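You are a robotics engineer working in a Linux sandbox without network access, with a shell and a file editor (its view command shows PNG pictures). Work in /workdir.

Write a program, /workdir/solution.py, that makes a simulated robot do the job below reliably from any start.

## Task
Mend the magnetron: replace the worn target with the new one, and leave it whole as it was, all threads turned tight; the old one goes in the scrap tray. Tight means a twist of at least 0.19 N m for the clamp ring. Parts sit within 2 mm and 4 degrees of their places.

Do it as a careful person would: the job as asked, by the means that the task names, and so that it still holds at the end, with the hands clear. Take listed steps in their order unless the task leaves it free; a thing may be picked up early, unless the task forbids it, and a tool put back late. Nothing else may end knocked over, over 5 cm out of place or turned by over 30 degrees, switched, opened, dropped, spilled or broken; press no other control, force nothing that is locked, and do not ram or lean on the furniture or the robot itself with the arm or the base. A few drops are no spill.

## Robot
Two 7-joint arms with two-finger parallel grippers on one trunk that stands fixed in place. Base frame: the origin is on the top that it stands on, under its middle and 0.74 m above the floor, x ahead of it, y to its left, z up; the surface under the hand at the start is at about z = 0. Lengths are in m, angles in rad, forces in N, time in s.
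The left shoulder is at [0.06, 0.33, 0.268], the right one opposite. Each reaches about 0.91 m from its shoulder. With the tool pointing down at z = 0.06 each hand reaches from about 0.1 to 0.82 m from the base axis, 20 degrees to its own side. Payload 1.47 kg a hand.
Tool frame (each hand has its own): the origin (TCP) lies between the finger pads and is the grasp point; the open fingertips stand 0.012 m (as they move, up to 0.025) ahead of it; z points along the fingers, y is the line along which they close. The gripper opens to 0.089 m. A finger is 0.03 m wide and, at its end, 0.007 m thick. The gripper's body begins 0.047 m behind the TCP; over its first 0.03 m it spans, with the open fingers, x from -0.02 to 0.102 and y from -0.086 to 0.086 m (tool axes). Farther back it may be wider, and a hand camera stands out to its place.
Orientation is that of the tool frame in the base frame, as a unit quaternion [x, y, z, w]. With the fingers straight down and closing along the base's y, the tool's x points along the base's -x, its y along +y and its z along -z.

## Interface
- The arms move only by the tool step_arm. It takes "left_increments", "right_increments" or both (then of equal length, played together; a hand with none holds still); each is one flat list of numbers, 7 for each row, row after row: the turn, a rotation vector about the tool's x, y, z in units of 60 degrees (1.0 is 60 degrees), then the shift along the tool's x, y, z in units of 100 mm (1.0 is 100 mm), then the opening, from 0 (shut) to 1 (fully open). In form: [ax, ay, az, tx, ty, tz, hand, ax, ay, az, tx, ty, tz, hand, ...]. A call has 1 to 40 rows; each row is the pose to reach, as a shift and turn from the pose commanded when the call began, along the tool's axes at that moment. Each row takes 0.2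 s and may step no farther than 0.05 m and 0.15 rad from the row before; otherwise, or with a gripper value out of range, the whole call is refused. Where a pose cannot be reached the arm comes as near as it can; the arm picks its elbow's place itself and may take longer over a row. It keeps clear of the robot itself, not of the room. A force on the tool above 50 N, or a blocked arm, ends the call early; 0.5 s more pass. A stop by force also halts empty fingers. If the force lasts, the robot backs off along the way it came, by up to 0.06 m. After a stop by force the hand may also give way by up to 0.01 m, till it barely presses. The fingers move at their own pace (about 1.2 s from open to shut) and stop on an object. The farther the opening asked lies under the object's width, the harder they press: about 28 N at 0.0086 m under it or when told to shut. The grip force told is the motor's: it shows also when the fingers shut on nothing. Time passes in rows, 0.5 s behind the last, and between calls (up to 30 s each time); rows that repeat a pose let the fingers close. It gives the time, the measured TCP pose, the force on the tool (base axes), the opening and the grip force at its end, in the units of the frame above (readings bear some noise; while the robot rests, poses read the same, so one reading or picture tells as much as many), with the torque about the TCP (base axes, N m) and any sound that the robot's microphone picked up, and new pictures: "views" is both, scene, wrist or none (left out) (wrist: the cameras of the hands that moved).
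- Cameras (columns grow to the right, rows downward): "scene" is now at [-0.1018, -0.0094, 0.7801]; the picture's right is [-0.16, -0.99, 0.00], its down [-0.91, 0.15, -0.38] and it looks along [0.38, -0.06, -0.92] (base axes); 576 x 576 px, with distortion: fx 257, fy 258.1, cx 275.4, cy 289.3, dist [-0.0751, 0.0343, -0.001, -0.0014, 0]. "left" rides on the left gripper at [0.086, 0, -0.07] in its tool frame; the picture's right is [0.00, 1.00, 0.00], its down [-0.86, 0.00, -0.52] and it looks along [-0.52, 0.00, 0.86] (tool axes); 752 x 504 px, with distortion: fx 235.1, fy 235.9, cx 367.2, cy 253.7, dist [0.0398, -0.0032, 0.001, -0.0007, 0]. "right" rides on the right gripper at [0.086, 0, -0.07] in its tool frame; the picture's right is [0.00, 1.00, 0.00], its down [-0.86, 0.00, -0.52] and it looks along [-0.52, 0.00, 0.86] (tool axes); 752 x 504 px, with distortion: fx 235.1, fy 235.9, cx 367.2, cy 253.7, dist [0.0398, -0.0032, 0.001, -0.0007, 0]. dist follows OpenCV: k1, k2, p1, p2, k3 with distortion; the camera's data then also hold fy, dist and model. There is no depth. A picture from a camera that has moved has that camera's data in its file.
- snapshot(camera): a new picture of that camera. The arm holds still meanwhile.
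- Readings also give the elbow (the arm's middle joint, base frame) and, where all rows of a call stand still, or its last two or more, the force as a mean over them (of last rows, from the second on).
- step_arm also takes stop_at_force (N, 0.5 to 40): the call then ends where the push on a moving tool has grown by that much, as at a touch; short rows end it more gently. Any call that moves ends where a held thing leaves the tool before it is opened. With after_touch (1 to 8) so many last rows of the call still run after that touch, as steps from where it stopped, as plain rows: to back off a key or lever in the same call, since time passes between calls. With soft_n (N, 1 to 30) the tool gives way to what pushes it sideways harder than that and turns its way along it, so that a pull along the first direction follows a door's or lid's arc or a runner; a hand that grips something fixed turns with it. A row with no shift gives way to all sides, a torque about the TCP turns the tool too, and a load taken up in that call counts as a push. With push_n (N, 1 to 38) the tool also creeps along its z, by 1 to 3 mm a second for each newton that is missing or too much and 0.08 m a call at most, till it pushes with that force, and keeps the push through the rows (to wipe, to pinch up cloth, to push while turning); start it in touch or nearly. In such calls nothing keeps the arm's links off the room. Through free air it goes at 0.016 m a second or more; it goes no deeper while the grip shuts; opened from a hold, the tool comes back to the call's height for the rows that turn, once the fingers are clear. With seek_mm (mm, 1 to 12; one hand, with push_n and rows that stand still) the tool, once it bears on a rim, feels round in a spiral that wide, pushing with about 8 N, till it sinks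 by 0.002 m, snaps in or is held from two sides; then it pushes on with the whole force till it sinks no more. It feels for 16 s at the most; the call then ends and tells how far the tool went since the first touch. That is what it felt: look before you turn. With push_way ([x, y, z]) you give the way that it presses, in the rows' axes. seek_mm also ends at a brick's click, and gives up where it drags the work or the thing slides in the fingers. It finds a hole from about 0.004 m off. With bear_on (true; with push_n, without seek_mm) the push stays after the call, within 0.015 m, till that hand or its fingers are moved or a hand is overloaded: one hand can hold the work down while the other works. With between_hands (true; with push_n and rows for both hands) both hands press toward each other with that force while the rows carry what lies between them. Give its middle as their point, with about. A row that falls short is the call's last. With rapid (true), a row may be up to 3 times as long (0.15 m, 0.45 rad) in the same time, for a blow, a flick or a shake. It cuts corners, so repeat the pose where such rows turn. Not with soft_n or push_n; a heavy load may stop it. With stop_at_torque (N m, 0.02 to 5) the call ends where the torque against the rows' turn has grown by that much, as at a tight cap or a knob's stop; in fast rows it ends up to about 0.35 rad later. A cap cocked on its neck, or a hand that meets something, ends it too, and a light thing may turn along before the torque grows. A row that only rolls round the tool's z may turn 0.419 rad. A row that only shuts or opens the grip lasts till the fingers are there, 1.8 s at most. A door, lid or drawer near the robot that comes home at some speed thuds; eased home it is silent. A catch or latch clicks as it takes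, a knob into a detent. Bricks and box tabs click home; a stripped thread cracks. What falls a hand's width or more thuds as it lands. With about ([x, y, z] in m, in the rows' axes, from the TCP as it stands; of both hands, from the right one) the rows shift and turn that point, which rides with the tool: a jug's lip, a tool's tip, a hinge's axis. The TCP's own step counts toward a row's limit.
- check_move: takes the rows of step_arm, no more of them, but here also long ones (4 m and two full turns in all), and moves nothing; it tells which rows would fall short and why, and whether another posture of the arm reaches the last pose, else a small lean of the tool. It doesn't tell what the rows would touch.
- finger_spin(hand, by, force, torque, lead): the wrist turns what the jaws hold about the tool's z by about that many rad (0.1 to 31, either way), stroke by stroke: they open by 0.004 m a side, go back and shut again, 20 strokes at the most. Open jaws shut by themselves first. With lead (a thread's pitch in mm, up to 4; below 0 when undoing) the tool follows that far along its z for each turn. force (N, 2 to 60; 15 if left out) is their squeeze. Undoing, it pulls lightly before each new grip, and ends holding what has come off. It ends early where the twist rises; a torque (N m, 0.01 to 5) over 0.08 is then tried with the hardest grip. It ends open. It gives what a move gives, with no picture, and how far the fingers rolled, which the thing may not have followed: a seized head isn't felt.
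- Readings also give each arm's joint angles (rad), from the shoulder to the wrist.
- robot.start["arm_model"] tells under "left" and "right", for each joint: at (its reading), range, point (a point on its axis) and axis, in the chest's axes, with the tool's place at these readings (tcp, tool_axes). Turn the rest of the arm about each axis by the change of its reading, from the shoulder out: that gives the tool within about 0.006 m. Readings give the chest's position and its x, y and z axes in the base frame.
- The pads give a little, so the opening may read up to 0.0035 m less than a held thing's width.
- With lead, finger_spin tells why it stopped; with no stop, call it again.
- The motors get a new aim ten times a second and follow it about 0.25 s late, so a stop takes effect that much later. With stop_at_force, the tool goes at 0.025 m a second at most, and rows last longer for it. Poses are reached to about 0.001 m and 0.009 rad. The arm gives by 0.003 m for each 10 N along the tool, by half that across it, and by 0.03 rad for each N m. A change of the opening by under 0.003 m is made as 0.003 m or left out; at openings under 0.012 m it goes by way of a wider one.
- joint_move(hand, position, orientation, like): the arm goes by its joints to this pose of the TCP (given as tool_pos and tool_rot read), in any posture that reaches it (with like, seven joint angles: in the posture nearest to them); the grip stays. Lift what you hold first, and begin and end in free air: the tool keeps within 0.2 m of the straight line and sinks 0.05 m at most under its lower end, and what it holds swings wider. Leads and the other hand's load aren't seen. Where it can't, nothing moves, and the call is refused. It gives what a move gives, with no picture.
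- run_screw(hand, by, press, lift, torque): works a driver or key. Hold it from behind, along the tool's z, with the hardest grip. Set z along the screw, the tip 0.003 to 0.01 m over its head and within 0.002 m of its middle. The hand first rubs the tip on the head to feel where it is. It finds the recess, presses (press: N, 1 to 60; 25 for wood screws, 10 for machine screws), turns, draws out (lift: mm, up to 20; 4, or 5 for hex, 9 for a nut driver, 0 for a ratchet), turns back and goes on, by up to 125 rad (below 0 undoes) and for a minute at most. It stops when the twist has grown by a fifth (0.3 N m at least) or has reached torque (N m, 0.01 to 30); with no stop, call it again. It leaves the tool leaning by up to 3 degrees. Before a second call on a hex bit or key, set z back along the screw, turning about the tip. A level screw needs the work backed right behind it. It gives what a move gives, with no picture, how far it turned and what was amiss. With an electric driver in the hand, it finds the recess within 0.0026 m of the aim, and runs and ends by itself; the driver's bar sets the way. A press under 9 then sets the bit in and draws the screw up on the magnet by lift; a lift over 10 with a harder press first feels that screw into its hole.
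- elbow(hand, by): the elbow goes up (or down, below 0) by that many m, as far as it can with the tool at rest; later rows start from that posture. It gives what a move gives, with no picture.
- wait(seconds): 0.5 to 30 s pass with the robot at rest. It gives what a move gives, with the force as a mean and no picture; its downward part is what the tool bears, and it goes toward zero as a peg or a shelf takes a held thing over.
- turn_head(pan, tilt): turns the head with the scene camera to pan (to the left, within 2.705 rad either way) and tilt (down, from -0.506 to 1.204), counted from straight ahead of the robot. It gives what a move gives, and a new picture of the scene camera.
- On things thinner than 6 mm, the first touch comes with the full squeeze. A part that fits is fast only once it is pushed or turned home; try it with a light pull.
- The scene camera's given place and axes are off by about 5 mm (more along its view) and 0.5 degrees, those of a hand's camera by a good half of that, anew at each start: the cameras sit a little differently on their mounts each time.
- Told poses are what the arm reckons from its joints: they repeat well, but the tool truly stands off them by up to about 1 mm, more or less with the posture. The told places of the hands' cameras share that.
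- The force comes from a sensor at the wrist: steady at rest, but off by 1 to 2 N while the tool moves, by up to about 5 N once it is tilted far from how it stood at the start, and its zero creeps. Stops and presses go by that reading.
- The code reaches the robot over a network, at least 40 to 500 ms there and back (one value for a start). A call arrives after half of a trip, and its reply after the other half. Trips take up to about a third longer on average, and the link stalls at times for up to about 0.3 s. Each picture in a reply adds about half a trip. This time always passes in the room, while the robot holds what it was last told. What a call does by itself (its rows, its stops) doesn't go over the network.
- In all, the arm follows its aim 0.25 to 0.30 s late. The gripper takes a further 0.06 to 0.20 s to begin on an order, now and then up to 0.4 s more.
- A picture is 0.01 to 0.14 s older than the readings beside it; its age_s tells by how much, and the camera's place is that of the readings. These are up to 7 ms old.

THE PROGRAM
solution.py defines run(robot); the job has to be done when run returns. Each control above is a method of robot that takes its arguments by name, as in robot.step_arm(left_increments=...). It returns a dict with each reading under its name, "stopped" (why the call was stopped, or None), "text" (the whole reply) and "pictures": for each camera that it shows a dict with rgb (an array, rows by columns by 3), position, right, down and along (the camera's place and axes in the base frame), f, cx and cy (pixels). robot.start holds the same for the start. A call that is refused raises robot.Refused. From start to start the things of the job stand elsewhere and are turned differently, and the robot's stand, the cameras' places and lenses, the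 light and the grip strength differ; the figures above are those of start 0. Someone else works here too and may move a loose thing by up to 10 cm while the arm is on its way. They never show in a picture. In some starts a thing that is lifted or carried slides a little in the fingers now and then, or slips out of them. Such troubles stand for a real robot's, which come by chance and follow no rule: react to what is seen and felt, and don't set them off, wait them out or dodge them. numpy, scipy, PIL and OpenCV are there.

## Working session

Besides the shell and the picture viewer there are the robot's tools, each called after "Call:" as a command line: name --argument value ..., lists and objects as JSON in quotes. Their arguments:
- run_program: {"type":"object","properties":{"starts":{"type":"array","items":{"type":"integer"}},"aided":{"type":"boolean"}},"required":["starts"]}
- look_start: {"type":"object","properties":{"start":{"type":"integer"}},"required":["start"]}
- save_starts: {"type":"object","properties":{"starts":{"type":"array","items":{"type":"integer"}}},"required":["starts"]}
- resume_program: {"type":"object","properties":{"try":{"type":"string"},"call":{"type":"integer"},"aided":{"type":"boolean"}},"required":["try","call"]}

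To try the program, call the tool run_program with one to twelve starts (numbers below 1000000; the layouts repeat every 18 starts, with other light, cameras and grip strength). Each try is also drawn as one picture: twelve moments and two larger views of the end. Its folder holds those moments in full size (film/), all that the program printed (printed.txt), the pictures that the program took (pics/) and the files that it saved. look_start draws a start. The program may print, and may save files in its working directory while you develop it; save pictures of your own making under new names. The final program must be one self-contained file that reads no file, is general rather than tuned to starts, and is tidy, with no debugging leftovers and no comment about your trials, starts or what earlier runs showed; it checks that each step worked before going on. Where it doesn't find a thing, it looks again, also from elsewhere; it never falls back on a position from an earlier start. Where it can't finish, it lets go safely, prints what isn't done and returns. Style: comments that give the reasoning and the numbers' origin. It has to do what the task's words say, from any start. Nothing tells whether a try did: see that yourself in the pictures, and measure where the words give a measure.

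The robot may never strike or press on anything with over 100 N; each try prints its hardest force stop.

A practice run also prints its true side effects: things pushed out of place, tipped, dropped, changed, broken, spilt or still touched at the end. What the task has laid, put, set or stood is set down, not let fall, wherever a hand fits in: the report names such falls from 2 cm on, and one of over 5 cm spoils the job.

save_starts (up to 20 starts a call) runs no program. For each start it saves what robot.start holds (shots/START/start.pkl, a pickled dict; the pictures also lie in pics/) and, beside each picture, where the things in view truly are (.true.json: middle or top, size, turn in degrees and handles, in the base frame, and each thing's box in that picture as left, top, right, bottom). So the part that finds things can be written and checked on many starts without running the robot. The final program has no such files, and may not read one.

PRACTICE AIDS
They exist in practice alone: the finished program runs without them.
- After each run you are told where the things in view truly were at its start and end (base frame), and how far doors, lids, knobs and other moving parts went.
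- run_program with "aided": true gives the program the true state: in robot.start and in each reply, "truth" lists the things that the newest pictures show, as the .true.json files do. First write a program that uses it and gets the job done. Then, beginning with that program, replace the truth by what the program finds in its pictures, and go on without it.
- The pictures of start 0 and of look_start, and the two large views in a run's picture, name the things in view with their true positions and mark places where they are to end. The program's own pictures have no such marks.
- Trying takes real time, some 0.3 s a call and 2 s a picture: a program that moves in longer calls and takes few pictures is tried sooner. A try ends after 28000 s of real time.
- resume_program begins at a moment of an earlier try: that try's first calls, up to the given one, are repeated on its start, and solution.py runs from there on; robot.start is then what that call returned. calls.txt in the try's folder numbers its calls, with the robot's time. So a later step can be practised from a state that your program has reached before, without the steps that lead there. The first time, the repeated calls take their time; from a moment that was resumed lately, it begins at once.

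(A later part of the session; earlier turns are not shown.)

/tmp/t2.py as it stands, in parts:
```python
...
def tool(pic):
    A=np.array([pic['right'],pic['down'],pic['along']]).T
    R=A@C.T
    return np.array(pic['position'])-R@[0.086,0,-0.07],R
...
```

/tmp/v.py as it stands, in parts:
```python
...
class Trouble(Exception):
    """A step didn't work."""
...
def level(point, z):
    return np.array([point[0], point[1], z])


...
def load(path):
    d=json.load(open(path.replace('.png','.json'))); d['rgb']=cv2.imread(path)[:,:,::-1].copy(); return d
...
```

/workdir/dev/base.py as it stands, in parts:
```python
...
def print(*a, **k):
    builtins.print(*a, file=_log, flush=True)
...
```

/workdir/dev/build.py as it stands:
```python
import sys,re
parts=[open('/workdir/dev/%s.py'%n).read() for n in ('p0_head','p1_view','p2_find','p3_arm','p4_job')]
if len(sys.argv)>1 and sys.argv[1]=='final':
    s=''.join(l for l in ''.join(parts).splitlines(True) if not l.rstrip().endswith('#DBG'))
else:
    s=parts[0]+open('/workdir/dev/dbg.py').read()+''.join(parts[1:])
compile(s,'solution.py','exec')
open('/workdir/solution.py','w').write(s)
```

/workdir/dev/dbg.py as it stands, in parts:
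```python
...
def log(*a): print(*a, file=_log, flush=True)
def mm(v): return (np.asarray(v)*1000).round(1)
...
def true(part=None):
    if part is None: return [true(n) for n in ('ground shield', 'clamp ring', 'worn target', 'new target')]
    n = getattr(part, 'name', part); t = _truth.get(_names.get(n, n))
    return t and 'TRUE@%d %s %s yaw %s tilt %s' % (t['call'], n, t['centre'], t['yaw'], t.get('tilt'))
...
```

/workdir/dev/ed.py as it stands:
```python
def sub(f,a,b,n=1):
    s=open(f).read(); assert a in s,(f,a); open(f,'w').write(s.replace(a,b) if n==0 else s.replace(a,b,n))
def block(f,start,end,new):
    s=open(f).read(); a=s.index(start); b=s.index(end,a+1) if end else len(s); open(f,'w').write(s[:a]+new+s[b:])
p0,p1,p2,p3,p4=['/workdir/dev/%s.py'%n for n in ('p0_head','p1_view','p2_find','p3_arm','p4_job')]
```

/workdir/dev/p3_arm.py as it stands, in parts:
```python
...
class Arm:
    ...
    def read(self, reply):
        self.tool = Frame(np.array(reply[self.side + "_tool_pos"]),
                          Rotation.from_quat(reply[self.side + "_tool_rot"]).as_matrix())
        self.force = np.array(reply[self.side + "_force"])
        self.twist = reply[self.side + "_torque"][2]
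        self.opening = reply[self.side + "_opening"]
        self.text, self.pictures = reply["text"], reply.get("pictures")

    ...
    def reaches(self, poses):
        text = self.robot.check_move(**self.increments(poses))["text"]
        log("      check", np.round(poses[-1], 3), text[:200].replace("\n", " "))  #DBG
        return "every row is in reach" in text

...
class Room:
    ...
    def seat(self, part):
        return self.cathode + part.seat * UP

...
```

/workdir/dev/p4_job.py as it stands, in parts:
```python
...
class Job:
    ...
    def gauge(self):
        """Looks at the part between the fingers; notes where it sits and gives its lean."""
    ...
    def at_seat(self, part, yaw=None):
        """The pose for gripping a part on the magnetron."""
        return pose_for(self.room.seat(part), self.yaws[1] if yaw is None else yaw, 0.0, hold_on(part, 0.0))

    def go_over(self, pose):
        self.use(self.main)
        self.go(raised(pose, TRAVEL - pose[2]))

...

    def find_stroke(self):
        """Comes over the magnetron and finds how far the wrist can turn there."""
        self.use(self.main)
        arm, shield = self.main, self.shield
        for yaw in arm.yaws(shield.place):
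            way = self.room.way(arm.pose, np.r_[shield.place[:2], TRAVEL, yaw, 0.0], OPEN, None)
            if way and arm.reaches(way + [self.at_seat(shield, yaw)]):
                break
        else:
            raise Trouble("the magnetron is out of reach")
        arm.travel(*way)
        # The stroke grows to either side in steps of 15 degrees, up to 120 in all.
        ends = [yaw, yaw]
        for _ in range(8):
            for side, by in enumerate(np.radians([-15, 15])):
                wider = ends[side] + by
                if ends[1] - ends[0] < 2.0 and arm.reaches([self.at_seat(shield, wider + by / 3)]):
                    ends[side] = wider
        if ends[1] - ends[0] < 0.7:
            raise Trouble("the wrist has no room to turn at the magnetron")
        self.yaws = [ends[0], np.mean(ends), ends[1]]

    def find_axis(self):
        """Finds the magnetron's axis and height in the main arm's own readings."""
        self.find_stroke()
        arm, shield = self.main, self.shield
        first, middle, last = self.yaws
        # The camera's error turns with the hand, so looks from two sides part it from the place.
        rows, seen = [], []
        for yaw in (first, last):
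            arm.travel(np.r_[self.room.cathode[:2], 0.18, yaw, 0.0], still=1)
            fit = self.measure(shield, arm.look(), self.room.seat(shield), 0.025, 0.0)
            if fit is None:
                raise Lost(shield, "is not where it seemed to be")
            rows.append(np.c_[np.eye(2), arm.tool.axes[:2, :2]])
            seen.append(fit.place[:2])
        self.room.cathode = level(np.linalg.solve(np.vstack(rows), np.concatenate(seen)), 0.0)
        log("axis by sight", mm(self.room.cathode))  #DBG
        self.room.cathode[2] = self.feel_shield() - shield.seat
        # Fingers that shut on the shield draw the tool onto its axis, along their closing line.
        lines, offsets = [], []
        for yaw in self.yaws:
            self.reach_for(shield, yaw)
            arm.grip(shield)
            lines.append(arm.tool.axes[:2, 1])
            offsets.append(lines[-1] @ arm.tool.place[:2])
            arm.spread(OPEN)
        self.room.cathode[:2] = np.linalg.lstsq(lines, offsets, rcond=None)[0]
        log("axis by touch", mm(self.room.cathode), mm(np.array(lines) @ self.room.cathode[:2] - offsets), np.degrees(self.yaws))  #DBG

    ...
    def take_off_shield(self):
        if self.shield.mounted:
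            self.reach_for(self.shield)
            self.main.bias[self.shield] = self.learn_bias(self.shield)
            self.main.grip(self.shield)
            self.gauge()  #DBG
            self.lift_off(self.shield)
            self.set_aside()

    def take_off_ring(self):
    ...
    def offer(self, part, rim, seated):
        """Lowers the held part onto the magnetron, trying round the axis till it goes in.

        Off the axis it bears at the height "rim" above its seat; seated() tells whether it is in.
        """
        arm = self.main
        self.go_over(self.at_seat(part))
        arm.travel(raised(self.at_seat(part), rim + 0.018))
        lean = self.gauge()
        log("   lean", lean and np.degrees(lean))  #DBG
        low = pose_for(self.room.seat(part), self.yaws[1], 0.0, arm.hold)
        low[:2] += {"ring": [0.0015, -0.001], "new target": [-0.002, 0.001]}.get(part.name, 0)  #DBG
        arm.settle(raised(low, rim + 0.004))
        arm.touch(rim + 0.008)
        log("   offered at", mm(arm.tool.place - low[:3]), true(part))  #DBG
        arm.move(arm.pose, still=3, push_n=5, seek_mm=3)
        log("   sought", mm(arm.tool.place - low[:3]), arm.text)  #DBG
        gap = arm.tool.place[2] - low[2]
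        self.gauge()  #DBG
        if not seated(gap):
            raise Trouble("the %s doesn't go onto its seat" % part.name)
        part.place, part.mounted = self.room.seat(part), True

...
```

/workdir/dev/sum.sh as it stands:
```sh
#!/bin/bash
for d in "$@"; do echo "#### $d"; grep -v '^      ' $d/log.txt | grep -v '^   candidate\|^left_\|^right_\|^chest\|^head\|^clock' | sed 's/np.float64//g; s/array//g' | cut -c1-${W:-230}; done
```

View /workdir/runs/014_start0/film.png

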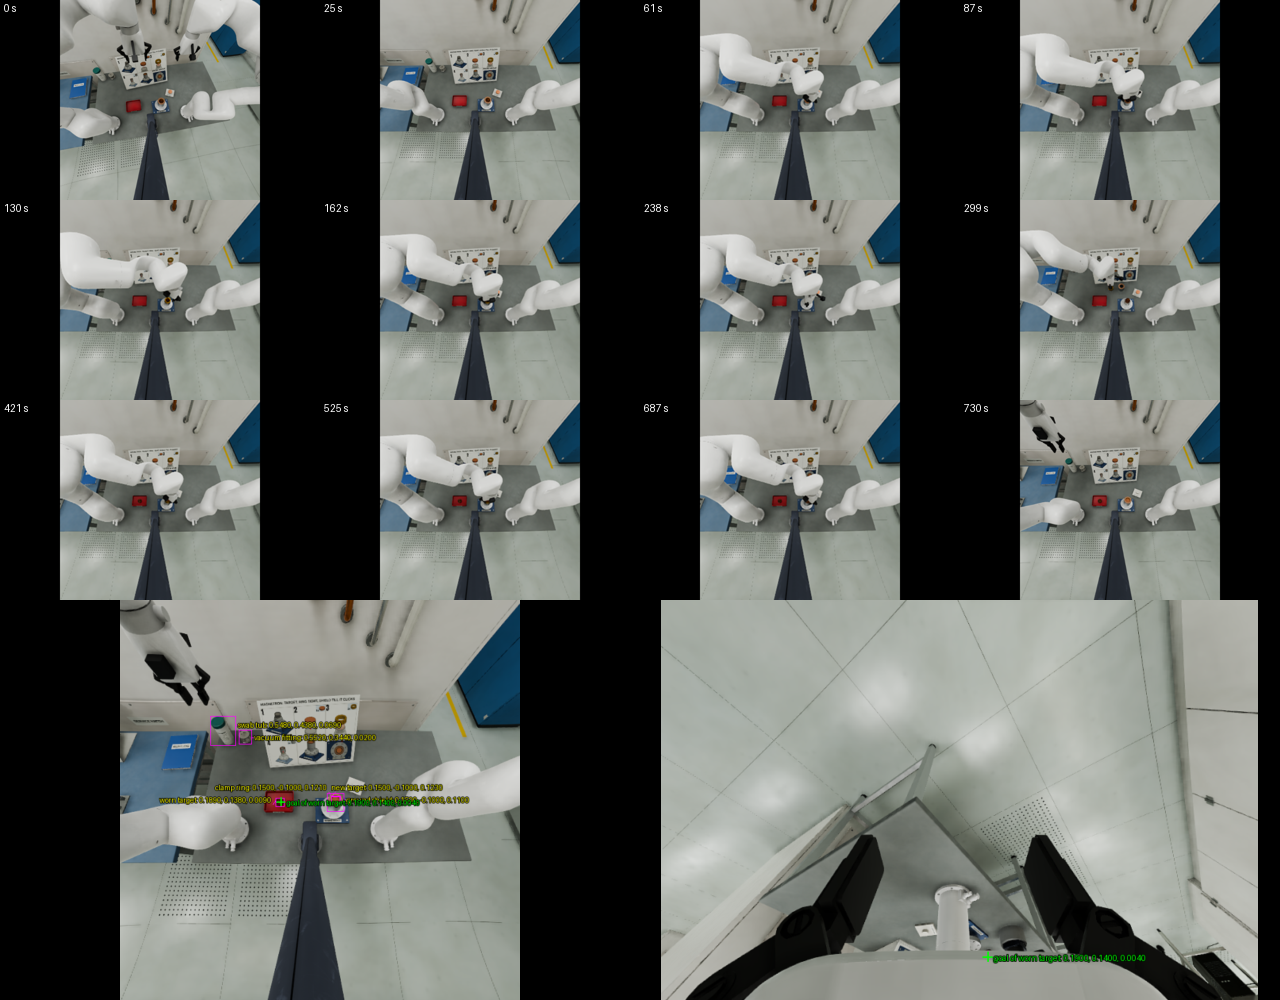

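```bash
cd /workdir && python3 - <<'E'
import json,glob
for s in range(18):
    T={}
    for f in glob.glob(f'shots/{s}/pics/*.true.json'):
        d=json.load(open(f))
        for t in (d if isinstance(d,list) else d.get('things',d)):
            T[t['name']]=t
    print(s, '; '.join(f"{n} {t.get('centre') or t.get('top')}"+(f" y{t['yaw']:.0f}" if n in('leaflet','target rest') else '') for n,t in T.items() if n not in ('clamp ring','worn target')))
print(T)
E
```

```text
0 new target [0.273, -0.216, 0.023]; ground shield [0.15, -0.1, 0.11]; scrap [0.19, 0.14, 0.004]; target rest [0.27, -0.215, 0.009] y-113; leaflet [0.487, -0.003, 0.133] y-85; scrap tray [0.19, 0.14, 0.011]
1 new target [0.126, 0.045, 0.023]; ground shield [0.15, 0.2, 0.11]; scrap [0.19, 0.44, 0.004]; leaflet [0.435, 0.263, 0.133] y-77; scrap tray [0.19, 0.44, 0.011]
2 new target [0.219, -0.363, 0.023]; ground shield [0.15, -0.2, 0.11]; scrap [0.19, 0.04, 0.004]; leaflet [0.476, -0.313, 0.133] y-98; target rest [0.216, -0.365, 0.009] y-56; scrap tray [0.19, 0.04, 0.011]
3 new target [0.21, 0.013, 0.023]; ground shield [0.15, 0.2, 0.11]; scrap [0.19, 0.44, 0.004]; leaflet [0.443, 0.252, 0.133] y-97; target rest [0.207, 0.012, 0.009] y-79; scrap tray [0.19, 0.44, 0.011]
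4 new target [0.137, -0.037, 0.023]; ground shield [0.15, 0.2, 0.11]; scrap [0.19, 0.44, 0.004]; leaflet [0.44, 0.212, 0.133] y-75; vacuum fitting [0.552, 0.644, 0.02]; swab tub [0.548, 0.738, 0.069]; scrap tray [0.19, 0.44, 0.011]
5 new target [0.212, -0.032, 0.023]; ground shield [0.15, 0.2, 0.11]; scrap [0.19, 0.44, 0.004]; leaflet [0.439, 0.276, 0.133] y-76; target rest [0.209, -0.032, 0.009] y-84
6 new target [0.198, -0.059, 0.023]; ground shield [0.15, 0.2, 0.11]; leaflet [0.413, 0.255, 0.133] y-79; vacuum fitting [0.552, 0.644, 0.02]; swab tub [0.548, 0.738, 0.069]; scrap tray [0.19, 0.44, 0.011]; target rest [0.195, -0.058, 0.009] y-103
7 new target [0.2, 0.036, 0.023]; ground shield [0.15, 0.2, 0.11]; scrap [0.19, 0.44, 0.004]; leaflet [0.439, 0.278, 0.133] y-100; target rest [0.198, 0.035, 0.009] y-78; swab tub [0.548, 0.738, 0.069]; scrap tray [0.19, 0.44, 0.011]; vacuum fitting [0.552, 0.644, 0.02]
8 new target [0.236, -0.433, 0.023]; ground shield [0.15, -0.2, 0.11]; scrap [0.19, 0.04, 0.004]; leaflet [0.467, -0.304, 0.133] y-98; target rest [0.234, -0.434, 0.009] y-70
9 new target [0.184, 0.054, 0.023]; ground shield [0.15, 0.2, 0.11]; scrap [0.19, 0.44, 0.004]; leaflet [0.406, 0.26, 0.133] y-101; target rest [0.181, 0.053, 0.009] y-75; swab tub [0.548, 0.738, 0.069]; vacuum fitting [0.552, 0.644, 0.02]; scrap tray [0.19, 0.44, 0.011]
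10 new target [0.097, -0.216, 0.023]; ground shield [0.15, 0.0, 0.11]; scrap [0.19, 0.24, 0.004]; leaflet [0.492, -0.119, 0.133] y-91; scrap tray [0.19, 0.24, 0.011]
11 new target [0.155, -0.049, 0.023]; ground shield [0.15, 0.2, 0.11]; scrap [0.19, 0.44, 0.004]; leaflet [0.419, 0.253, 0.133] y-96; scrap tray [0.19, 0.44, 0.011]; vacuum fitting [0.552, 0.644, 0.02]; swab tub [0.548, 0.738, 0.069]
12 new target [0.273, -0.355, 0.023]; ground shield [0.15, -0.2, 0.11]; scrap [0.19, 0.04, 0.004]; leaflet [0.467, -0.257, 0.133] y-100; target rest [0.27, -0.355, 0.009] y-93; scrap tray [0.19, 0.04, 0.011]
13 new target [0.16, 0.031, 0.023]; ground shield [0.15, 0.2, 0.11]; scrap [0.19, 0.44, 0.004]; leaflet [0.463, 0.3, 0.133] y-95; target rest [0.158, 0.03, 0.009] y-62; vacuum fitting [0.552, 0.644, 0.02]; scrap tray [0.19, 0.44, 0.011]; swab tub [0.548, 0.738, 0.069]
14 new target [0.158, -0.039, 0.023]; ground shield [0.15, 0.2, 0.11]; scrap [0.19, 0.44, 0.004]; leaflet [0.466, 0.253, 0.133] y-100; target rest [0.155, -0.041, 0.009] y-62; vacuum fitting [0.552, 0.644, 0.02]; swab tub [0.548, 0.738, 0.069]
15 new target [0.227, 0.001, 0.023]; ground shield [0.15, 0.2, 0.11]; scrap [0.19, 0.44, 0.004]; leaflet [0.418, 0.315, 0.133] y-106; scrap tray [0.19, 0.44, 0.011]; target rest [0.224, 0.002, 0.009] y-95
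16 new target [0.242, -0.345, 0.023]; ground shield [0.15, -0.1, 0.11]; scrap [0.19, 0.14, 0.004]; leaflet [0.487, -0.231, 0.133] y-94; target rest [0.239, -0.344, 0.009] y-112
17 new target [0.138, -0.027, 0.023]; ground shield [0.15, 0.2, 0.11]; scrap [0.19, 0.44, 0.004]; leaflet [0.447, 0.226, 0.133] y-81; scrap tray [0.19, 0.44, 0.011]; target rest [0.136, -0.025, 0.009] y-127
{'new target': {'name': 'new target', 'centre': [0.138, -0.027, 0.023], 'size': [0.038, 0.038, 0.01], 'yaw': -127.0, 'tilt': 0, 'foot_top_z': [0.018, 0.028], 'box': [-35, -16, 15, 15]}, 'clamp ring': {'name': 'clamp ring', 'centre': [0.15, 0.2, 0.121], 'size': [0.049, 0.049, 0.018], 'yaw': -90.0, 'tilt': 0, 'foot_top_z': [0.112, 0.13], 'box': [103, -9, 125, 0]}, 'ground shield': {'name': 'ground shield', 'centre': [0.15, 0.2, 0.11], 'size': [0.058, 0.058, 0.05], 'yaw': -90.0, 'tilt': 0, 'foot_top_z': [0.085, 0.135], 'box': [86, -10, 181, 32]}, 'worn target': {'name': 'worn target', 'centre': [0.15, 0.2, 0.123], 'size': [0.038, 0.038, 0.01], 'yaw': -90.0, 'tilt': 0, 'foot_top_z': [0.118, 0.128], 'box': [109, -8, 130, 0]}, 'scrap': {'name': 'scrap', 'top': [0.19, 0.44, 0.004], 'size': [0.124, 0.094], 'yaw': -90.0}, 'leaflet': {'name': 'leaflet', 'centre': [0.447, 0.226, 0.133], 'size': [0.42, 0.193, 0.265], 'yaw': -81.0, 'tilt': 0, 'foot_top_z': [0.0, 0.265], 'box': [37, 152, 376, 373]}, 'scrap tray': {'name': 'scrap tray', 'centre': [0.19, 0.44, 0.011], 'size': [0.13, 0.1, 0.022], 'yaw': -90.0, 'tilt': 0, 'foot_top_z': [0.0, 0.022], 'box': [324, 7, 423, 102]}, 'target rest': {'name': 'target rest', 'centre': [0.136, -0.025, 0.009], 'size': [0.08, 0.074, 0.018], 'yaw': -127.0, 'tilt': 0, 'foot_top_z': [0.0, 0.018], 'box': [-36, -16, 57, 51]}}
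```

```bash
cd /workdir && cp -r dev /tmp/dev_backup_1 && python3 - <<'E'
exec(open('/workdir/dev/ed.py').read())
block(p4,'    def find_stroke(self):','    def find_axis(self):','''    def find_stroke(self):
        """Comes over the magnetron and finds a range of up to 120 degrees for the wrist there."""
        arm, shield = self.main, self.shield
        # At this yaw the camera and the open fingers are farthest from the other arm's base.
        best = np.sign(arm.base[1]) * np.pi / 4
        self.go_over(self.at_seat(shield, best))
        yaws = best + np.radians(13) * np.arange(-7, 8)
        free = [arm.reaches([self.at_seat(shield, yaw)]) for yaw in yaws]
        ranges = [yaws[[k, k + steps]] for steps in range(10, 3, -1)
                  for k in sorted(range(15 - steps), key=lambda k: abs(2 * k + steps - 14))
                  if all(free[k:k + steps + 1])]
        log("free yaws", np.degrees(yaws[free]))  #DBG
        if not ranges:
            raise Trouble("the wrist has no room to turn at the magnetron")
        # 5 degrees at either end are left to spare.
        self.yaws = np.linspace(*(ranges[0] + np.radians([5, -5])), 3)

''')
sub(p4,'''        self.find_stroke()
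        arm, shield = self.main, self.shield
        first, middle, last = self.yaws
''','''        arm, shield = self.main, self.shield
        self.room.cathode, shield.mounted = level(shield.place, 0.0), True
        self.find_stroke()
        first, _, last = self.yaws
''')
sub(p4,'''        low[:2] += {"ring": [0.0015, -0.001], "new target": [-0.002, 0.001]}.get(part.name, 0)  #DBG
''','')
sub(p4,'''        gap = arm.tool.place[2] - low[2]
        self.gauge()  #DBG
''','''        self.gauge()
        gap = (arm.tool.place + arm.tool.axes @ arm.hold - self.room.seat(part))[2]
        log("   gap", mm(gap))  #DBG
''')
E
python3 dev/build.py
```

```text
(no output)
```

Call:
run_program --starts '[1,2,3,4,8,10]' --aided true

```text
start 1: the program ran to its end; ended at 371 s after 205 calls; force stops 0; side effects: mg worn was dropped, not set down; picture: runs/016_start1/film.png
truly, at the start (base frame, m): new target middle [0.126, 0.045, 0.023], turned -64.0 degrees; clamp ring middle [0.15, 0.2, 0.121], turned -90.0 degrees; ground shield middle [0.15, 0.2, 0.11], turned -90.0 degrees; worn target middle [0.15, 0.2, 0.123], turned -90.0 degrees; scrap top [0.19, 0.44, 0.004], turned -90.0 degrees; leaflet middle [0.435, 0.263, 0.133], turned -77.0 degrees; scrap tray middle [0.19, 0.44, 0.011], turned -90.0 degrees
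truly, at the end (base frame, m): new target middle [0.126, 0.045, 0.023], turned -64.0 degrees; clamp ring middle [0.201, -0.08, 0.009], turned 57.0 degrees; ground shield middle [0.279, 0.04, 0.025], turned -1.0 degrees; worn target middle [0.222, 0.313, 0.005], turned -9.0 degrees; scrap top [0.189, 0.442, 0.004], turned -90.0 degrees; target rest middle [0.124, 0.044, 0.009], turned -64.0 degrees; leaflet middle [0.435, 0.263, 0.133], turned -77.0 degrees
Stopped: the worn target is nowhere in sight. Not done: scrapping the worn target, fitting the new target, tightening the clamp ring, pressing the shield home.

start 2: the program ran to its end; ended at 453 s after 203 calls; force stops 0; side effects: none; picture: runs/016_start2/film.png
truly, at the start (base frame, m): new target middle [0.219, -0.363, 0.023], turned -56.0 degrees; clamp ring middle [0.15, -0.2, 0.121], turned -90.0 degrees; ground shield middle [0.15, -0.2, 0.11], turned -90.0 degrees; worn target middle [0.15, -0.2, 0.123], turned -90.0 degrees; scrap top [0.19, 0.04, 0.004], turned -90.0 degrees; leaflet middle [0.476, -0.313, 0.133], turned -98.0 degrees; target rest middle [0.216, -0.365, 0.009], turned -56.0 degrees; scrap tray middle [0.19, 0.04, 0.011], turned -90.0 degrees
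truly, at the end (base frame, m): new target middle [0.219, -0.363, 0.023], turned -56.0 degrees; clamp ring middle [0.341, 0.04, 0.009], turned -101.0 degrees; ground shield middle [0.321, -0.12, 0.025], turned -135.0 degrees; worn target middle [0.186, 0.04, 0.009], turned -135.0 degrees; scrap top [0.19, 0.04, 0.004], turned -90.0 degrees; leaflet middle [0.476, -0.313, 0.133], turned -98.0 degrees
Stopped: neither arm reaches the new target. Not done: fitting the new target, tightening the clamp ring, pressing the shield home.

start 3: the program ran to its end; ended at 351 s after 173 calls; force stops 0; side effects: none; picture: runs/016_start3/film.png
truly, at the start (base frame, m): new target middle [0.21, 0.013, 0.023], turned -79.0 degrees; clamp ring middle [0.15, 0.2, 0.121], turned -90.0 degrees; ground shield middle [0.15, 0.2, 0.11], turned -90.0 degrees; worn target middle [0.15, 0.2, 0.123], turned -90.0 degrees; scrap top [0.19, 0.44, 0.004], turned -90.0 degrees; leaflet middle [0.443, 0.252, 0.133], turned -97.0 degrees; target rest middle [0.207, 0.012, 0.009], turned -79.0 degrees; scrap tray middle [0.19, 0.44, 0.011], turned -90.0 degrees
truly, at the end (base frame, m): new target middle [0.21, 0.013, 0.023], turned -79.0 degrees; clamp ring middle [0.201, -0.14, 0.009], turned 34.0 degrees; ground shield middle [0.361, -0.06, 0.025], turned -112.0 degrees; worn target middle [0.298, 0.17, 0.005], turned 96.0 degrees; scrap top [0.19, 0.44, 0.004], turned -90.0 degrees; leaflet middle [0.443, 0.252, 0.133], turned -97.0 degrees; target rest middle [0.207, 0.012, 0.009], turned -79.0 degrees; scrap tray middle [0.19, 0.44, 0.011], turned -90.0 degrees
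Stopped: neither arm reaches the worn target. Not done: scrapping the worn target, fitting the new target, tightening the clamp ring, pressing the shield home.

start 4: the program ran to its end; ended at 371 s after 164 calls; force stops 0; side effects: mg worn was dropped, not set down; picture: runs/016_start4/film.png
truly, at the start (base frame, m): new target middle [0.137, -0.037, 0.023], turned -70.0 degrees; clamp ring middle [0.15, 0.2, 0.121], turned -90.0 degrees; ground shield middle [0.15, 0.2, 0.11], turned -90.0 degrees; worn target middle [0.15, 0.2, 0.123], turned -90.0 degrees; scrap top [0.19, 0.44, 0.004], turned -90.0 degrees; leaflet middle [0.44, 0.212, 0.133], turned -75.0 degrees; vacuum fitting middle [0.552, 0.644, 0.02], turned -93.0 degrees; swab tub middle [0.548, 0.738, 0.069], turned -93.0 degrees; scrap tray middle [0.19, 0.44, 0.011], turned -90.0 degrees
truly, at the end (base frame, m): new target middle [0.137, -0.037, 0.023], turned -70.0 degrees; clamp ring middle [0.281, -0.099, 0.009], turned 34.0 degrees; ground shield middle [0.28, 0.041, 0.025], turned -3.0 degrees; worn target middle [0.328, 0.183, 0.005], turned 40.0 degrees; scrap top [0.19, 0.44, 0.004], turned -90.0 degrees; leaflet middle [0.442, 0.212, 0.133], turned -75.0 degrees
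Stopped: neither arm reaches the worn target. Not done: scrapping the worn target, fitting the new target, tightening the clamp ring, pressing the shield home.

start 8: the program ran to its end; ended at 687 s after 329 calls; force stops 0; side effects: none; picture: runs/016_start8/film.png
truly, at the start (base frame, m): new target middle [0.236, -0.433, 0.023], turned -70.0 degrees; clamp ring middle [0.15, -0.2, 0.121], turned -90.0 degrees; ground shield middle [0.15, -0.2, 0.11], turned -90.0 degrees; worn target middle [0.15, -0.2, 0.123], turned -90.0 degrees; scrap top [0.19, 0.04, 0.004], turned -90.0 degrees; leaflet middle [0.467, -0.304, 0.133], turned -98.0 degrees; target rest middle [0.234, -0.434, 0.009], turned -70.0 degrees
truly, at the end (base frame, m): new target middle [0.15, -0.2, 0.123], turned 180.0 degrees; clamp ring middle [0.15, -0.2, 0.121], turned 132.0 degrees; ground shield middle [0.15, -0.2, 0.11], turned -89.0 degrees; worn target middle [0.198, 0.032, 0.009], turned -135.0 degrees; scrap top [0.19, 0.04, 0.004], turned -90.0 degrees; swab tub middle [0.548, 0.338, 0.069], turned -93.0 degrees

start 10: the program ran to its end; ended at 842 s after 494 calls; force stops 0; side effects: none; picture: runs/016_start10/film.png
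truly, at the start (base frame, m): new target middle [0.097, -0.216, 0.023], turned -122.0 degrees; clamp ring middle [0.15, 0.0, 0.121], turned -90.0 degrees; ground shield middle [0.15, 0.0, 0.11], turned -90.0 degrees; worn target middle [0.15, 0.0, 0.123], turned -90.0 degrees; scrap top [0.19, 0.24, 0.004], turned -90.0 degrees; leaflet middle [0.492, -0.119, 0.133], turned -91.0 degrees; scrap tray middle [0.19, 0.24, 0.011], turned -90.0 degrees
truly, at the end (base frame, m): new target middle [0.15, 0.0, 0.123], turned -104.0 degrees; clamp ring middle [0.15, 0.0, 0.121], turned -8.0 degrees; ground shield middle [0.15, 0.0, 0.11], turned -90.0 degrees; worn target middle [0.195, 0.218, 0.009], turned -135.0 degrees; scrap top [0.19, 0.24, 0.004], turned -90.0 degrees; swab tub middle [0.548, 0.538, 0.069], turned -93.0 degrees
```

```bash
cd /workdir; W=220 bash dev/sum.sh runs/016_start1 runs/016_start4
```

```text
#### runs/016_start1
== survey
leaflet 0.9734528541564942 [0.3448 0.2508 0.    ] 12.000000000000002 TRUE@6 leaflet [0.435, 0.263, 0.133] yaw -77.0 tilt 0
found shield ((1.1834913730621337), ([0.1484, 0.2042, 0.135 ])) TRUE@11 shield [0.15, 0.2, 0.11] yaw -90.0 tilt 0
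tray 0.9941477179527283 [0.19 0.44 0.  ] 0.0 TRUE@5 scrap tray [0.19, 0.44, 0.011] yaw -90.0 tilt 0
found new target ((1.0318357706069947), ([0.1158, 0.0527, 0.01  ])) TRUE@11 new target [0.126, 0.045, 0.023] yaw -64.0 tilt 0
== find_axis
free yaws [-123. -110.  -97.  -84.  -71.  -58.  -45.  -32.  -19.   -6.    7.   20.]
   measure shield score 0.83 [146.6 198.8 135. ] (([147.8, 198.6, 135. ]), ([-1.8,  5. ]), (0.49)) TRUE@31 shield [0.15, 0.2, 0.11] yaw -90.0 tilt 0
   measure shield score 0.74 [153.7 198.8 135. ] (([153.5, 199.9, 135. ]), ([-4.6, -3.2]), (0.44)) TRUE@33 shield [0.15, 0.2, 0.11] yaw -90.0 tilt 0
axis by sight [150.3 200.9   0. ]
axis by touch [150.5 200.3  -0.8] [-0.  0. -0.] [-105.  -45.   15.]
== take_off_shield
   measure shield score 0.75 [146.7 199.1 128.2] (([145.7, 200.2, 127.3]), ([-0.2, -0.3]), (0.69)) TRUE@57 shield [0.15, 0.2, 0.11] yaw -90.0 tilt 0
bias shield [-3.2  3.5  6.9]
   measure shield score 0.70 [150.6 200.  134.3] (([150.1, 200.6, 133.8]), ([-0.1, -0.4]), (0.7)) TRUE@59 shield [0.15, 0.2, 0.11] yaw -90.0 tilt 0
   hold [-0.8 -0.1 -7.4] nominal [ 0.   0.  -7.9]
   measure shield score 0.90 [279.4  41.4  47. ] (([279.1,  40.1,  47. ]), ([-0.6, -1.3]), (0.8)) TRUE@70 shield [0.279, 0.04, 0.025] yaw -1.0 tilt 0
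== take_off_ring
   measure ring score 0.82 [144.2 202.3 120.2] (([144.3, 201.8, 120.7]), ([0.4, 0. ]), (0.86)) TRUE@74 ring [0.15, 0.2, 0.121] yaw -90.0 tilt 0
bias ring [-5.4  3.3  8.5]
ring free after 10
   measure ring score 0.80 [150.8 200.7 141.8] (([151.5, 200.8, 142.6]), ([ 0.5, -0.6]), (0.84)) TRUE@124 ring [0.151, 0.2, 0.134] yaw 26.0 tilt 0
   hold [0.7 0.1 7.7] nominal [0.  0.  8.5]
   measure ring score 0.96 [201.2 -77.7  15. ] (([201.2, -79. ,  14.8]), ([-0.3, -0. ]), (0.63)) TRUE@135 ring [0.201, -0.08, 0.009] yaw 57.0 tilt 0
== scrap_worn_target
   measure worn target score 0.76 [361.9 -57.1  10. ] (([362.3, -58.7,  10. ]), ([-1.4, -5.7]), (0.88)) TRUE@150 worn target [0.36, -0.06, 0.005] yaw 1.0 tilt 0
   measure worn target score 0.79 [362.3 -60.1  10. ] (([362.7, -59.6,  10. ]), ([ 3.6, -1.5]), (0.94)) TRUE@172 worn target [0.36, -0.06, 0.005] yaw 1.0 tilt 0
   measure worn target score 0.72 [362.7 -59.6  10. ] (([362.6, -59.1,  10. ]), ([ 2.9, -1.4]), (0.85)) TRUE@174 worn target [0.36, -0.06, 0.005] yaw 1.0 tilt 0
!! TROUBLE Lost('the worn target slipped out of the fingers') ['TRUE@191 ground shield [0.279, 0.04, 0.025] yaw -1.0 tilt 0', 'TRUE@191 clamp ring [0.201, -0.08, 0.009] yaw 57.0 tilt 0', 'TRUE@191 worn target [0.222, 0.3
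found worn target (0.0, None) TRUE@196 worn target [0.222, 0.313, 0.005] yaw -9.0 tilt 180
found worn target (0.0, None) TRUE@199 worn target [0.222, 0.313, 0.005] yaw -9.0 tilt 180
found worn target (0.0, None) TRUE@202 worn target [0.222, 0.313, 0.005] yaw -9.0 tilt 180
found worn target (0.0, None) TRUE@205 worn target [0.222, 0.313, 0.005] yaw -9.0 tilt 180
#### runs/016_start4
== survey
leaflet 0.9470342636108399 [0.3632 0.193  0.    ] 14.0 TRUE@6 leaflet [0.44, 0.212, 0.133] yaw -75.0 tilt 0
found shield ((1.2759574890136718), ([0.1533, 0.2006, 0.135 ])) TRUE@11 shield [0.15, 0.2, 0.11] yaw -90.0 tilt 0
tray 0.9959067106246948 [0.186 0.44  0.   ] 0.0 TRUE@5 scrap tray [0.19, 0.44, 0.011] yaw -90.0 tilt 0
found new target ((1.6298035621643068), ([ 0.1361, -0.0356,  0.028 ])) TRUE@11 new target [0.137, -0.037, 0.023] yaw -70.0 tilt 0
== find_axis
free yaws [-123. -110.  -97.  -84.  -71.  -58.  -45.  -32.  -19.   -6.    7.   20.   33.   46.]
   measure shield score 0.97 [153.3 197.  135. ] (([152.8, 197.8, 135. ]), ([-0. ,  2.3]), (0.8)) TRUE@31 shield [0.15, 0.2, 0.11] yaw -90.0 tilt 0
   measure shield score 0.95 [151.5 202.4 135. ] (([151.8, 202.4, 135. ]), ([-2.2, -1.2]), (0.74)) TRUE@33 shield [0.15, 0.2, 0.11] yaw -90.0 tilt 0
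axis by sight [151.  199.8   0. ]
axis by touch [150.9 199.9  -0.9] [-0.1  0.1 -0.1] [-105.  -45.   15.]
== take_off_shield
   measure shield score 0.78 [153.  200.6 134.1] (([152.1, 201.7, 133.5]), ([-0.3,  0.5]), (0.53)) TRUE@57 shield [0.15, 0.2, 0.11] yaw -90.0 tilt 0
bias shield [-0.4 -2.2  0.6]
   measure shield score 0.70 [151.4 199.3 134.4] (([150.8, 200. , 134.1]), ([-1.1, -0.1]), (0.56)) TRUE@59 shield [0.15, 0.2, 0.11] yaw -90.0 tilt 0
   hold [ 0.  -0.1 -7.6] nominal [ 0.   0.  -7.9]
   measure shield score 0.95 [279.6  40.2  47. ] (([280.6,  40.9,  48.6]), ([-0.8, -1.4]), (0.85)) TRUE@69 shield [0.28, 0.041, 0.025] yaw -3.0 tilt 0
== take_off_ring
   measure ring score 0.85 [150.  203.6 126.1] (([150.7, 202.9, 127.1]), ([-0.3, -0. ]), (0.85)) TRUE@73 ring [0.15, 0.2, 0.121] yaw -90.0 tilt 0
bias ring [-2.2 -2.   2. ]
ring free after 10
   measure ring score 0.90 [150.4 199.2 140.6] (([151.4, 199.3, 141.5]), ([ 0.1, -0.3]), (0.91)) TRUE@123 ring [0.151, 0.199, 0.134] yaw 27.0 tilt 0
   hold [-0.3 -0.2  7.6] nominal [0.  0.  8.5]
   measure ring score 0.98 [281.6 -98.6  15. ] (([281. , -98.6,  15. ]), ([-0.5, -0.7]), (1.0)) TRUE@134 ring [0.281, -0.099, 0.009] yaw 34.0 tilt 0
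== scrap_worn_target
!! TROUBLE Lost('the worn target slipped out of the fingers') ['TRUE@142 ground shield [0.28, 0.041, 0.025] yaw -3.0 tilt 0', 'TRUE@142 clamp ring [0.281, -0.099, 0.009] yaw 34.0 tilt 0', 'TRUE@142 worn target [0.327, 0.
found worn target (0.0, None) TRUE@147 worn target [0.328, 0.183, 0.005] yaw 40.0 tilt 180
found worn target (0.0, None) TRUE@150 worn target [0.328, 0.183, 0.005] yaw 40.0 tilt 180
found worn target ((0.4442117691040039), ([0.3351, 0.1887, 0.01  ])) TRUE@153 worn target [0.328, 0.183, 0.005] yaw 40.0 tilt 180
== scrap_worn_target
!! TROUBLE Trouble('neither arm reaches the worn target') ['TRUE@158 ground shield [0.28, 0.041, 0.025] yaw -3.0 tilt 0', 'TRUE@158 clamp ring [0.281, -0.099, 0.009] yaw 34.0 tilt 0', 'TRUE@158 worn target [0.328, 0.183,
== scrap_worn_target
!! TROUBLE Trouble('neither arm reaches the worn target') ['TRUE@160 ground shield [0.28, 0.041, 0.025] yaw -3.0 tilt 0', 'TRUE@160 clamp ring [0.281, -0.099, 0.009] yaw 34.0 tilt 0', 'TRUE@160 worn target [0.328, 0.183,
== scrap_worn_target
!! TROUBLE Trouble('neither arm reaches the worn target') ['TRUE@162 ground shield [0.28, 0.041, 0.025] yaw -3.0 tilt 0', 'TRUE@162 clamp ring [0.281, -0.099, 0.009] yaw 34.0 tilt 0', 'TRUE@162 worn target [0.328, 0.183,
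== scrap_worn_target
!! TROUBLE Trouble('neither arm reaches the worn target') ['TRUE@164 ground shield [0.28, 0.041, 0.025] yaw -3.0 tilt 0', 'TRUE@164 clamp ring [0.281, -0.099, 0.009] yaw 34.0 tilt 0', 'TRUE@164 worn target [0.328, 0.183,
```

```bash
cd /workdir && W=220 bash dev/sum.sh runs/016_start3 runs/016_start2 | cut -c1-220
```

```text
#### runs/016_start3
== survey
leaflet 0.9263218879699707 [0.3543 0.2711 0.    ] -8.0 TRUE@6 leaflet [0.443, 0.252, 0.133] yaw -97.0 tilt 0
found shield ((1.266158366203308), ([0.1507, 0.1993, 0.135 ])) TRUE@11 shield [0.15, 0.2, 0.11] yaw -90.0 tilt 0
tray 0.9925816655158997 [0.186 0.44  0.   ] 0.0 TRUE@5 scrap tray [0.19, 0.44, 0.011] yaw -90.0 tilt 0
found new target ((1.6214350104331972), ([0.2056, 0.0155, 0.028 ])) TRUE@11 new target [0.21, 0.013, 0.023] yaw -79.0 tilt 0
== find_axis
free yaws [-123. -110.  -97.  -84.  -71.  -58.  -45.  -32.  -19.   -6.    7.   20.   33.   46.]
   measure shield score 0.87 [148.9 195.8 135. ] (([150. , 196.5, 135. ]), ([0. , 4.4]), (0.49)) TRUE@31 shield [0.15, 0.2, 0.11] yaw -90.0 tilt 0
   measure shield score 0.82 [154.3 201.1 135. ] (([152.9, 201.4, 135. ]), ([-4.4, -2.7]), (0.48)) TRUE@33 shield [0.15, 0.2, 0.11] yaw -90.0 tilt 0
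axis by sight [150.1 199.8   0. ]
axis by touch [149.7 200.2  -1. ] [-0.  0. -0.] [-105.  -45.   15.]
== take_off_shield
   measure shield score 0.80 [148.  201.1 128. ] (([148.5, 201.1, 128.5]), ([0.1, 0.3]), (0.58)) TRUE@57 shield [0.15, 0.2, 0.11] yaw -90.0 tilt 0
bias shield [-1.5  0.3  5.6]
   measure shield score 0.76 [149.8 200.2 133.8] (([148.7, 201. , 133. ]), ([0.8, 0.1]), (0.51)) TRUE@59 shield [0.15, 0.2, 0.11] yaw -90.0 tilt 0
   hold [-1.3  0.3 -7.1] nominal [ 0.   0.  -7.9]
   measure shield score 0.95 [360.7 -59.5  47. ] (([360.7, -58.6,  45.6]), ([ 0.5, -0.3]), (0.78)) TRUE@70 shield [0.361, -0.06, 0.025] yaw -112.0 tilt 0
== take_off_ring
   measure ring score 0.88 [147.9 201.3 123. ] (([147.1, 202.4, 121.9]), ([-0.3,  0.2]), (0.92)) TRUE@74 ring [0.15, 0.2, 0.121] yaw -90.0 tilt 0
bias ring [-3.4  0.3  7.1]
ring free after 10
   measure ring score 0.87 [147.5 199.3 140.8] (([148.7, 200. , 142. ]), ([0.1, 0. ]), (0.92)) TRUE@124 ring [0.149, 0.2, 0.134] yaw 27.0 tilt 0
   hold [-0.2 -0.   7.3] nominal [0.  0.  8.5]
   measure ring score 0.99 [ 199.7 -139.9   12. ] (([ 200.4, -139.9,   15. ]), ([-0.5, -0.1]), (0.99)) TRUE@135 ring [0.201, -0.14, 0.009] yaw 34.0 tilt 0
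== scrap_worn_target
   measure worn target score 0.82 [278.5 121.7  10. ] (([277.9, 122.1,  10. ]), ([-1.4,  1.1]), (0.94)) TRUE@149 worn target [0.28, 0.12, 0.005] yaw 90.0 tilt 0
   measure worn target score 0.73 [282.2 125.   10. ] (([281.5, 125.4,  10. ]), ([ 0.3, -1.3]), (0.85)) TRUE@160 worn target [0.28, 0.12, 0.005] yaw 90.0 tilt 0
   measure worn target score 0.11 [291.5 145.4  10. ] None TRUE@162 worn target [0.298, 0.17, 0.005] yaw 96.0 tilt 0
found worn target ((0.06588469743728637), ([0.3   , 0.1753, 0.01  ])) TRUE@162 worn target [0.298, 0.17, 0.005] yaw 96.0 tilt 0
!! TROUBLE Lost('the worn target is not in sight') ['TRUE@162 ground shield [0.361, -0.06, 0.025] yaw -112.0 tilt 0', 'TRUE@162 clamp ring [0.201, -0.14, 0.009] yaw 34.0 tilt 0', 'TRUE@162 worn target [0.298, 0.17, 0.005
found worn target ((0.7391104459762573), ([0.2973, 0.1708, 0.01  ])) TRUE@167 worn target [0.298, 0.17, 0.005] yaw 96.0 tilt 0
== scrap_worn_target
!! TROUBLE Trouble('neither arm reaches the worn target') ['TRUE@167 ground shield [0.361, -0.06, 0.025] yaw -112.0 tilt 0', 'TRUE@167 clamp ring [0.201, -0.14, 0.009] yaw 34.0 tilt 0', 'TRUE@167 worn target [0.298, 0.17
== scrap_worn_target
!! TROUBLE Trouble('neither arm reaches the worn target') ['TRUE@169 ground shield [0.361, -0.06, 0.025] yaw -112.0 tilt 0', 'TRUE@169 clamp ring [0.201, -0.14, 0.009] yaw 34.0 tilt 0', 'TRUE@169 worn target [0.298, 0.17
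== scrap_worn_target
!! TROUBLE Trouble('neither arm reaches the worn target') ['TRUE@171 ground shield [0.361, -0.06, 0.025] yaw -112.0 tilt 0', 'TRUE@171 clamp ring [0.201, -0.14, 0.009] yaw 34.0 tilt 0', 'TRUE@171 worn target [0.298, 0.17
== scrap_worn_target
!! TROUBLE Trouble('neither arm reaches the worn target') ['TRUE@173 ground shield [0.361, -0.06, 0.025] yaw -112.0 tilt 0', 'TRUE@173 clamp ring [0.201, -0.14, 0.009] yaw 34.0 tilt 0', 'TRUE@173 worn target [0.298, 0.17
#### runs/016_start2
== survey
leaflet 0.9753893852233887 [ 0.3878 -0.2951  0.    ] -8.0 TRUE@8 leaflet [0.476, -0.313, 0.133] yaw -98.0 tilt 0
found shield ((1.317258858680725), ([ 0.1467, -0.2011,  0.135 ])) TRUE@11 shield [0.15, -0.2, 0.11] yaw -90.0 tilt 0
tray 0.9953349828720093 [0.186 0.04  0.   ] 0.0 None
found new target ((1.0324549436569215), ([ 0.2074, -0.3631,  0.01  ])) TRUE@11 new target [0.219, -0.363, 0.023] yaw -56.0 tilt 0
== find_axis
free yaws [-46. -33. -20.  -7.   6.  19.  32.  45.  58.  71.  84.  97. 110.]
   measure shield score 0.94 [ 153.8 -199.3  135. ] (([ 152.9, -198.7,  135. ]), ([-2.2,  0.3]), (0.74)) TRUE@31 shield [0.15, -0.2, 0.11] yaw -90.0 tilt 0
   measure shield score 0.92 [ 146.7 -195.8  135. ] (([ 146.9, -197. ,  135. ]), ([ 0.6, -3.3]), (0.6)) TRUE@33 shield [0.15, -0.2, 0.11] yaw -90.0 tilt 0
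axis by sight [ 149.4 -199.6    0. ]
axis by touch [ 149.7 -199.6   -1.2] [ 0.1 -0.1  0.1] [-15.  45. 105.]
== take_off_shield
   measure shield score 0.76 [ 150.5 -196.7  133.8] (([ 149.8, -197.6,  133.1]), ([1.2, 0.6]), (0.54)) TRUE@57 shield [0.15, -0.2, 0.11] yaw -90.0 tilt 0
bias shield [ 1.4 -1.3  0.7]
   measure shield score 0.70 [ 149.9 -199.5  134.1] (([ 149.4, -200. ,  133.9]), ([ 0.1, -0.7]), (0.49)) TRUE@59 shield [0.15, -0.2, 0.11] yaw -90.0 tilt 0
   hold [ 0.3 -0.  -7.7] nominal [ 0.   0.  -7.9]
   measure shield score 0.93 [ 319.9 -119.    47. ] (([ 320.5, -119.6,   47.7]), ([-0.9, -0.9]), (0.75)) TRUE@70 shield [0.321, -0.12, 0.025] yaw -135.0 tilt 0
== take_off_ring
   measure ring score 0.81 [ 147.4 -199.8  125.8] (([ 148.3, -199. ,  126.8]), ([ 0.1, -0.7]), (0.8)) TRUE@74 ring [0.15, -0.2, 0.121] yaw -90.0 tilt 0
bias ring [-0.6 -1.5  2. ]
ring free after 10
   measure ring score 0.89 [ 150.  -199.   143.1] (([ 149.9, -198.6,  143.7]), ([0.2, 0.1]), (0.91)) TRUE@124 ring [0.15, -0.199, 0.136] yaw 25.0 tilt 0
   hold [0.8 0.1 4.9] nominal [0.  0.  8.5]
   measure ring score 0.83 [337.2  41.6   9. ] (([340.8,  40. ,  14.8]), ([-0.4, -0.5]), (1.0)) TRUE@135 ring [0.341, 0.04, 0.009] yaw -101.0 tilt 0
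== scrap_worn_target
   measure worn target score 0.79 [188.6  41.1  14. ] (([189.1,  40.5,  14. ]), ([ 0.3, -0.1]), (0.81)) TRUE@149 worn target [0.186, 0.04, 0.009] yaw -135.0 tilt 0
tray 0.8853480219841003 [0.194 0.044 0.   ] 0.0 TRUE@150 scrap tray [0.19, 0.04, 0.011] yaw -90.0 tilt 0
== fit_new_target
!! TROUBLE Trouble('neither arm reaches the new target') ['TRUE@155 ground shield [0.321, -0.12, 0.025] yaw -135.0 tilt 0', 'TRUE@155 clamp ring [0.341, 0.04, 0.009] yaw -101.0 tilt 0', 'TRUE@155 worn target [0.186, 0.04
== fit_new_target
!! TROUBLE Trouble('neither arm reaches the new target') ['TRUE@167 ground shield [0.321, -0.12, 0.025] yaw -135.0 tilt 0', 'TRUE@167 clamp ring [0.341, 0.04, 0.009] yaw -101.0 tilt 0', 'TRUE@167 worn target [0.186, 0.04
== fit_new_target
!! TROUBLE Trouble('neither arm reaches the new target') ['TRUE@179 ground shield [0.321, -0.12, 0.025] yaw -135.0 tilt 0', 'TRUE@179 clamp ring [0.341, 0.04, 0.009] yaw -101.0 tilt 0', 'TRUE@179 worn target [0.186, 0.04
== fit_new_target
!! TROUBLE Trouble('neither arm reaches the new target') ['TRUE@191 ground shield [0.321, -0.12, 0.025] yaw -135.0 tilt 0', 'TRUE@191 clamp ring [0.341, 0.04, 0.009] yaw -101.0 tilt 0', 'TRUE@191 worn target [0.186, 0.04
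== fit_new_target
!! TROUBLE Trouble('neither arm reaches the new target') ['TRUE@203 ground shield [0.321, -0.12, 0.025] yaw -135.0 tilt 0', 'TRUE@203 clamp ring [0.341, 0.04, 0.009] yaw -101.0 tilt 0', 'TRUE@203 worn target [0.186, 0.04
```

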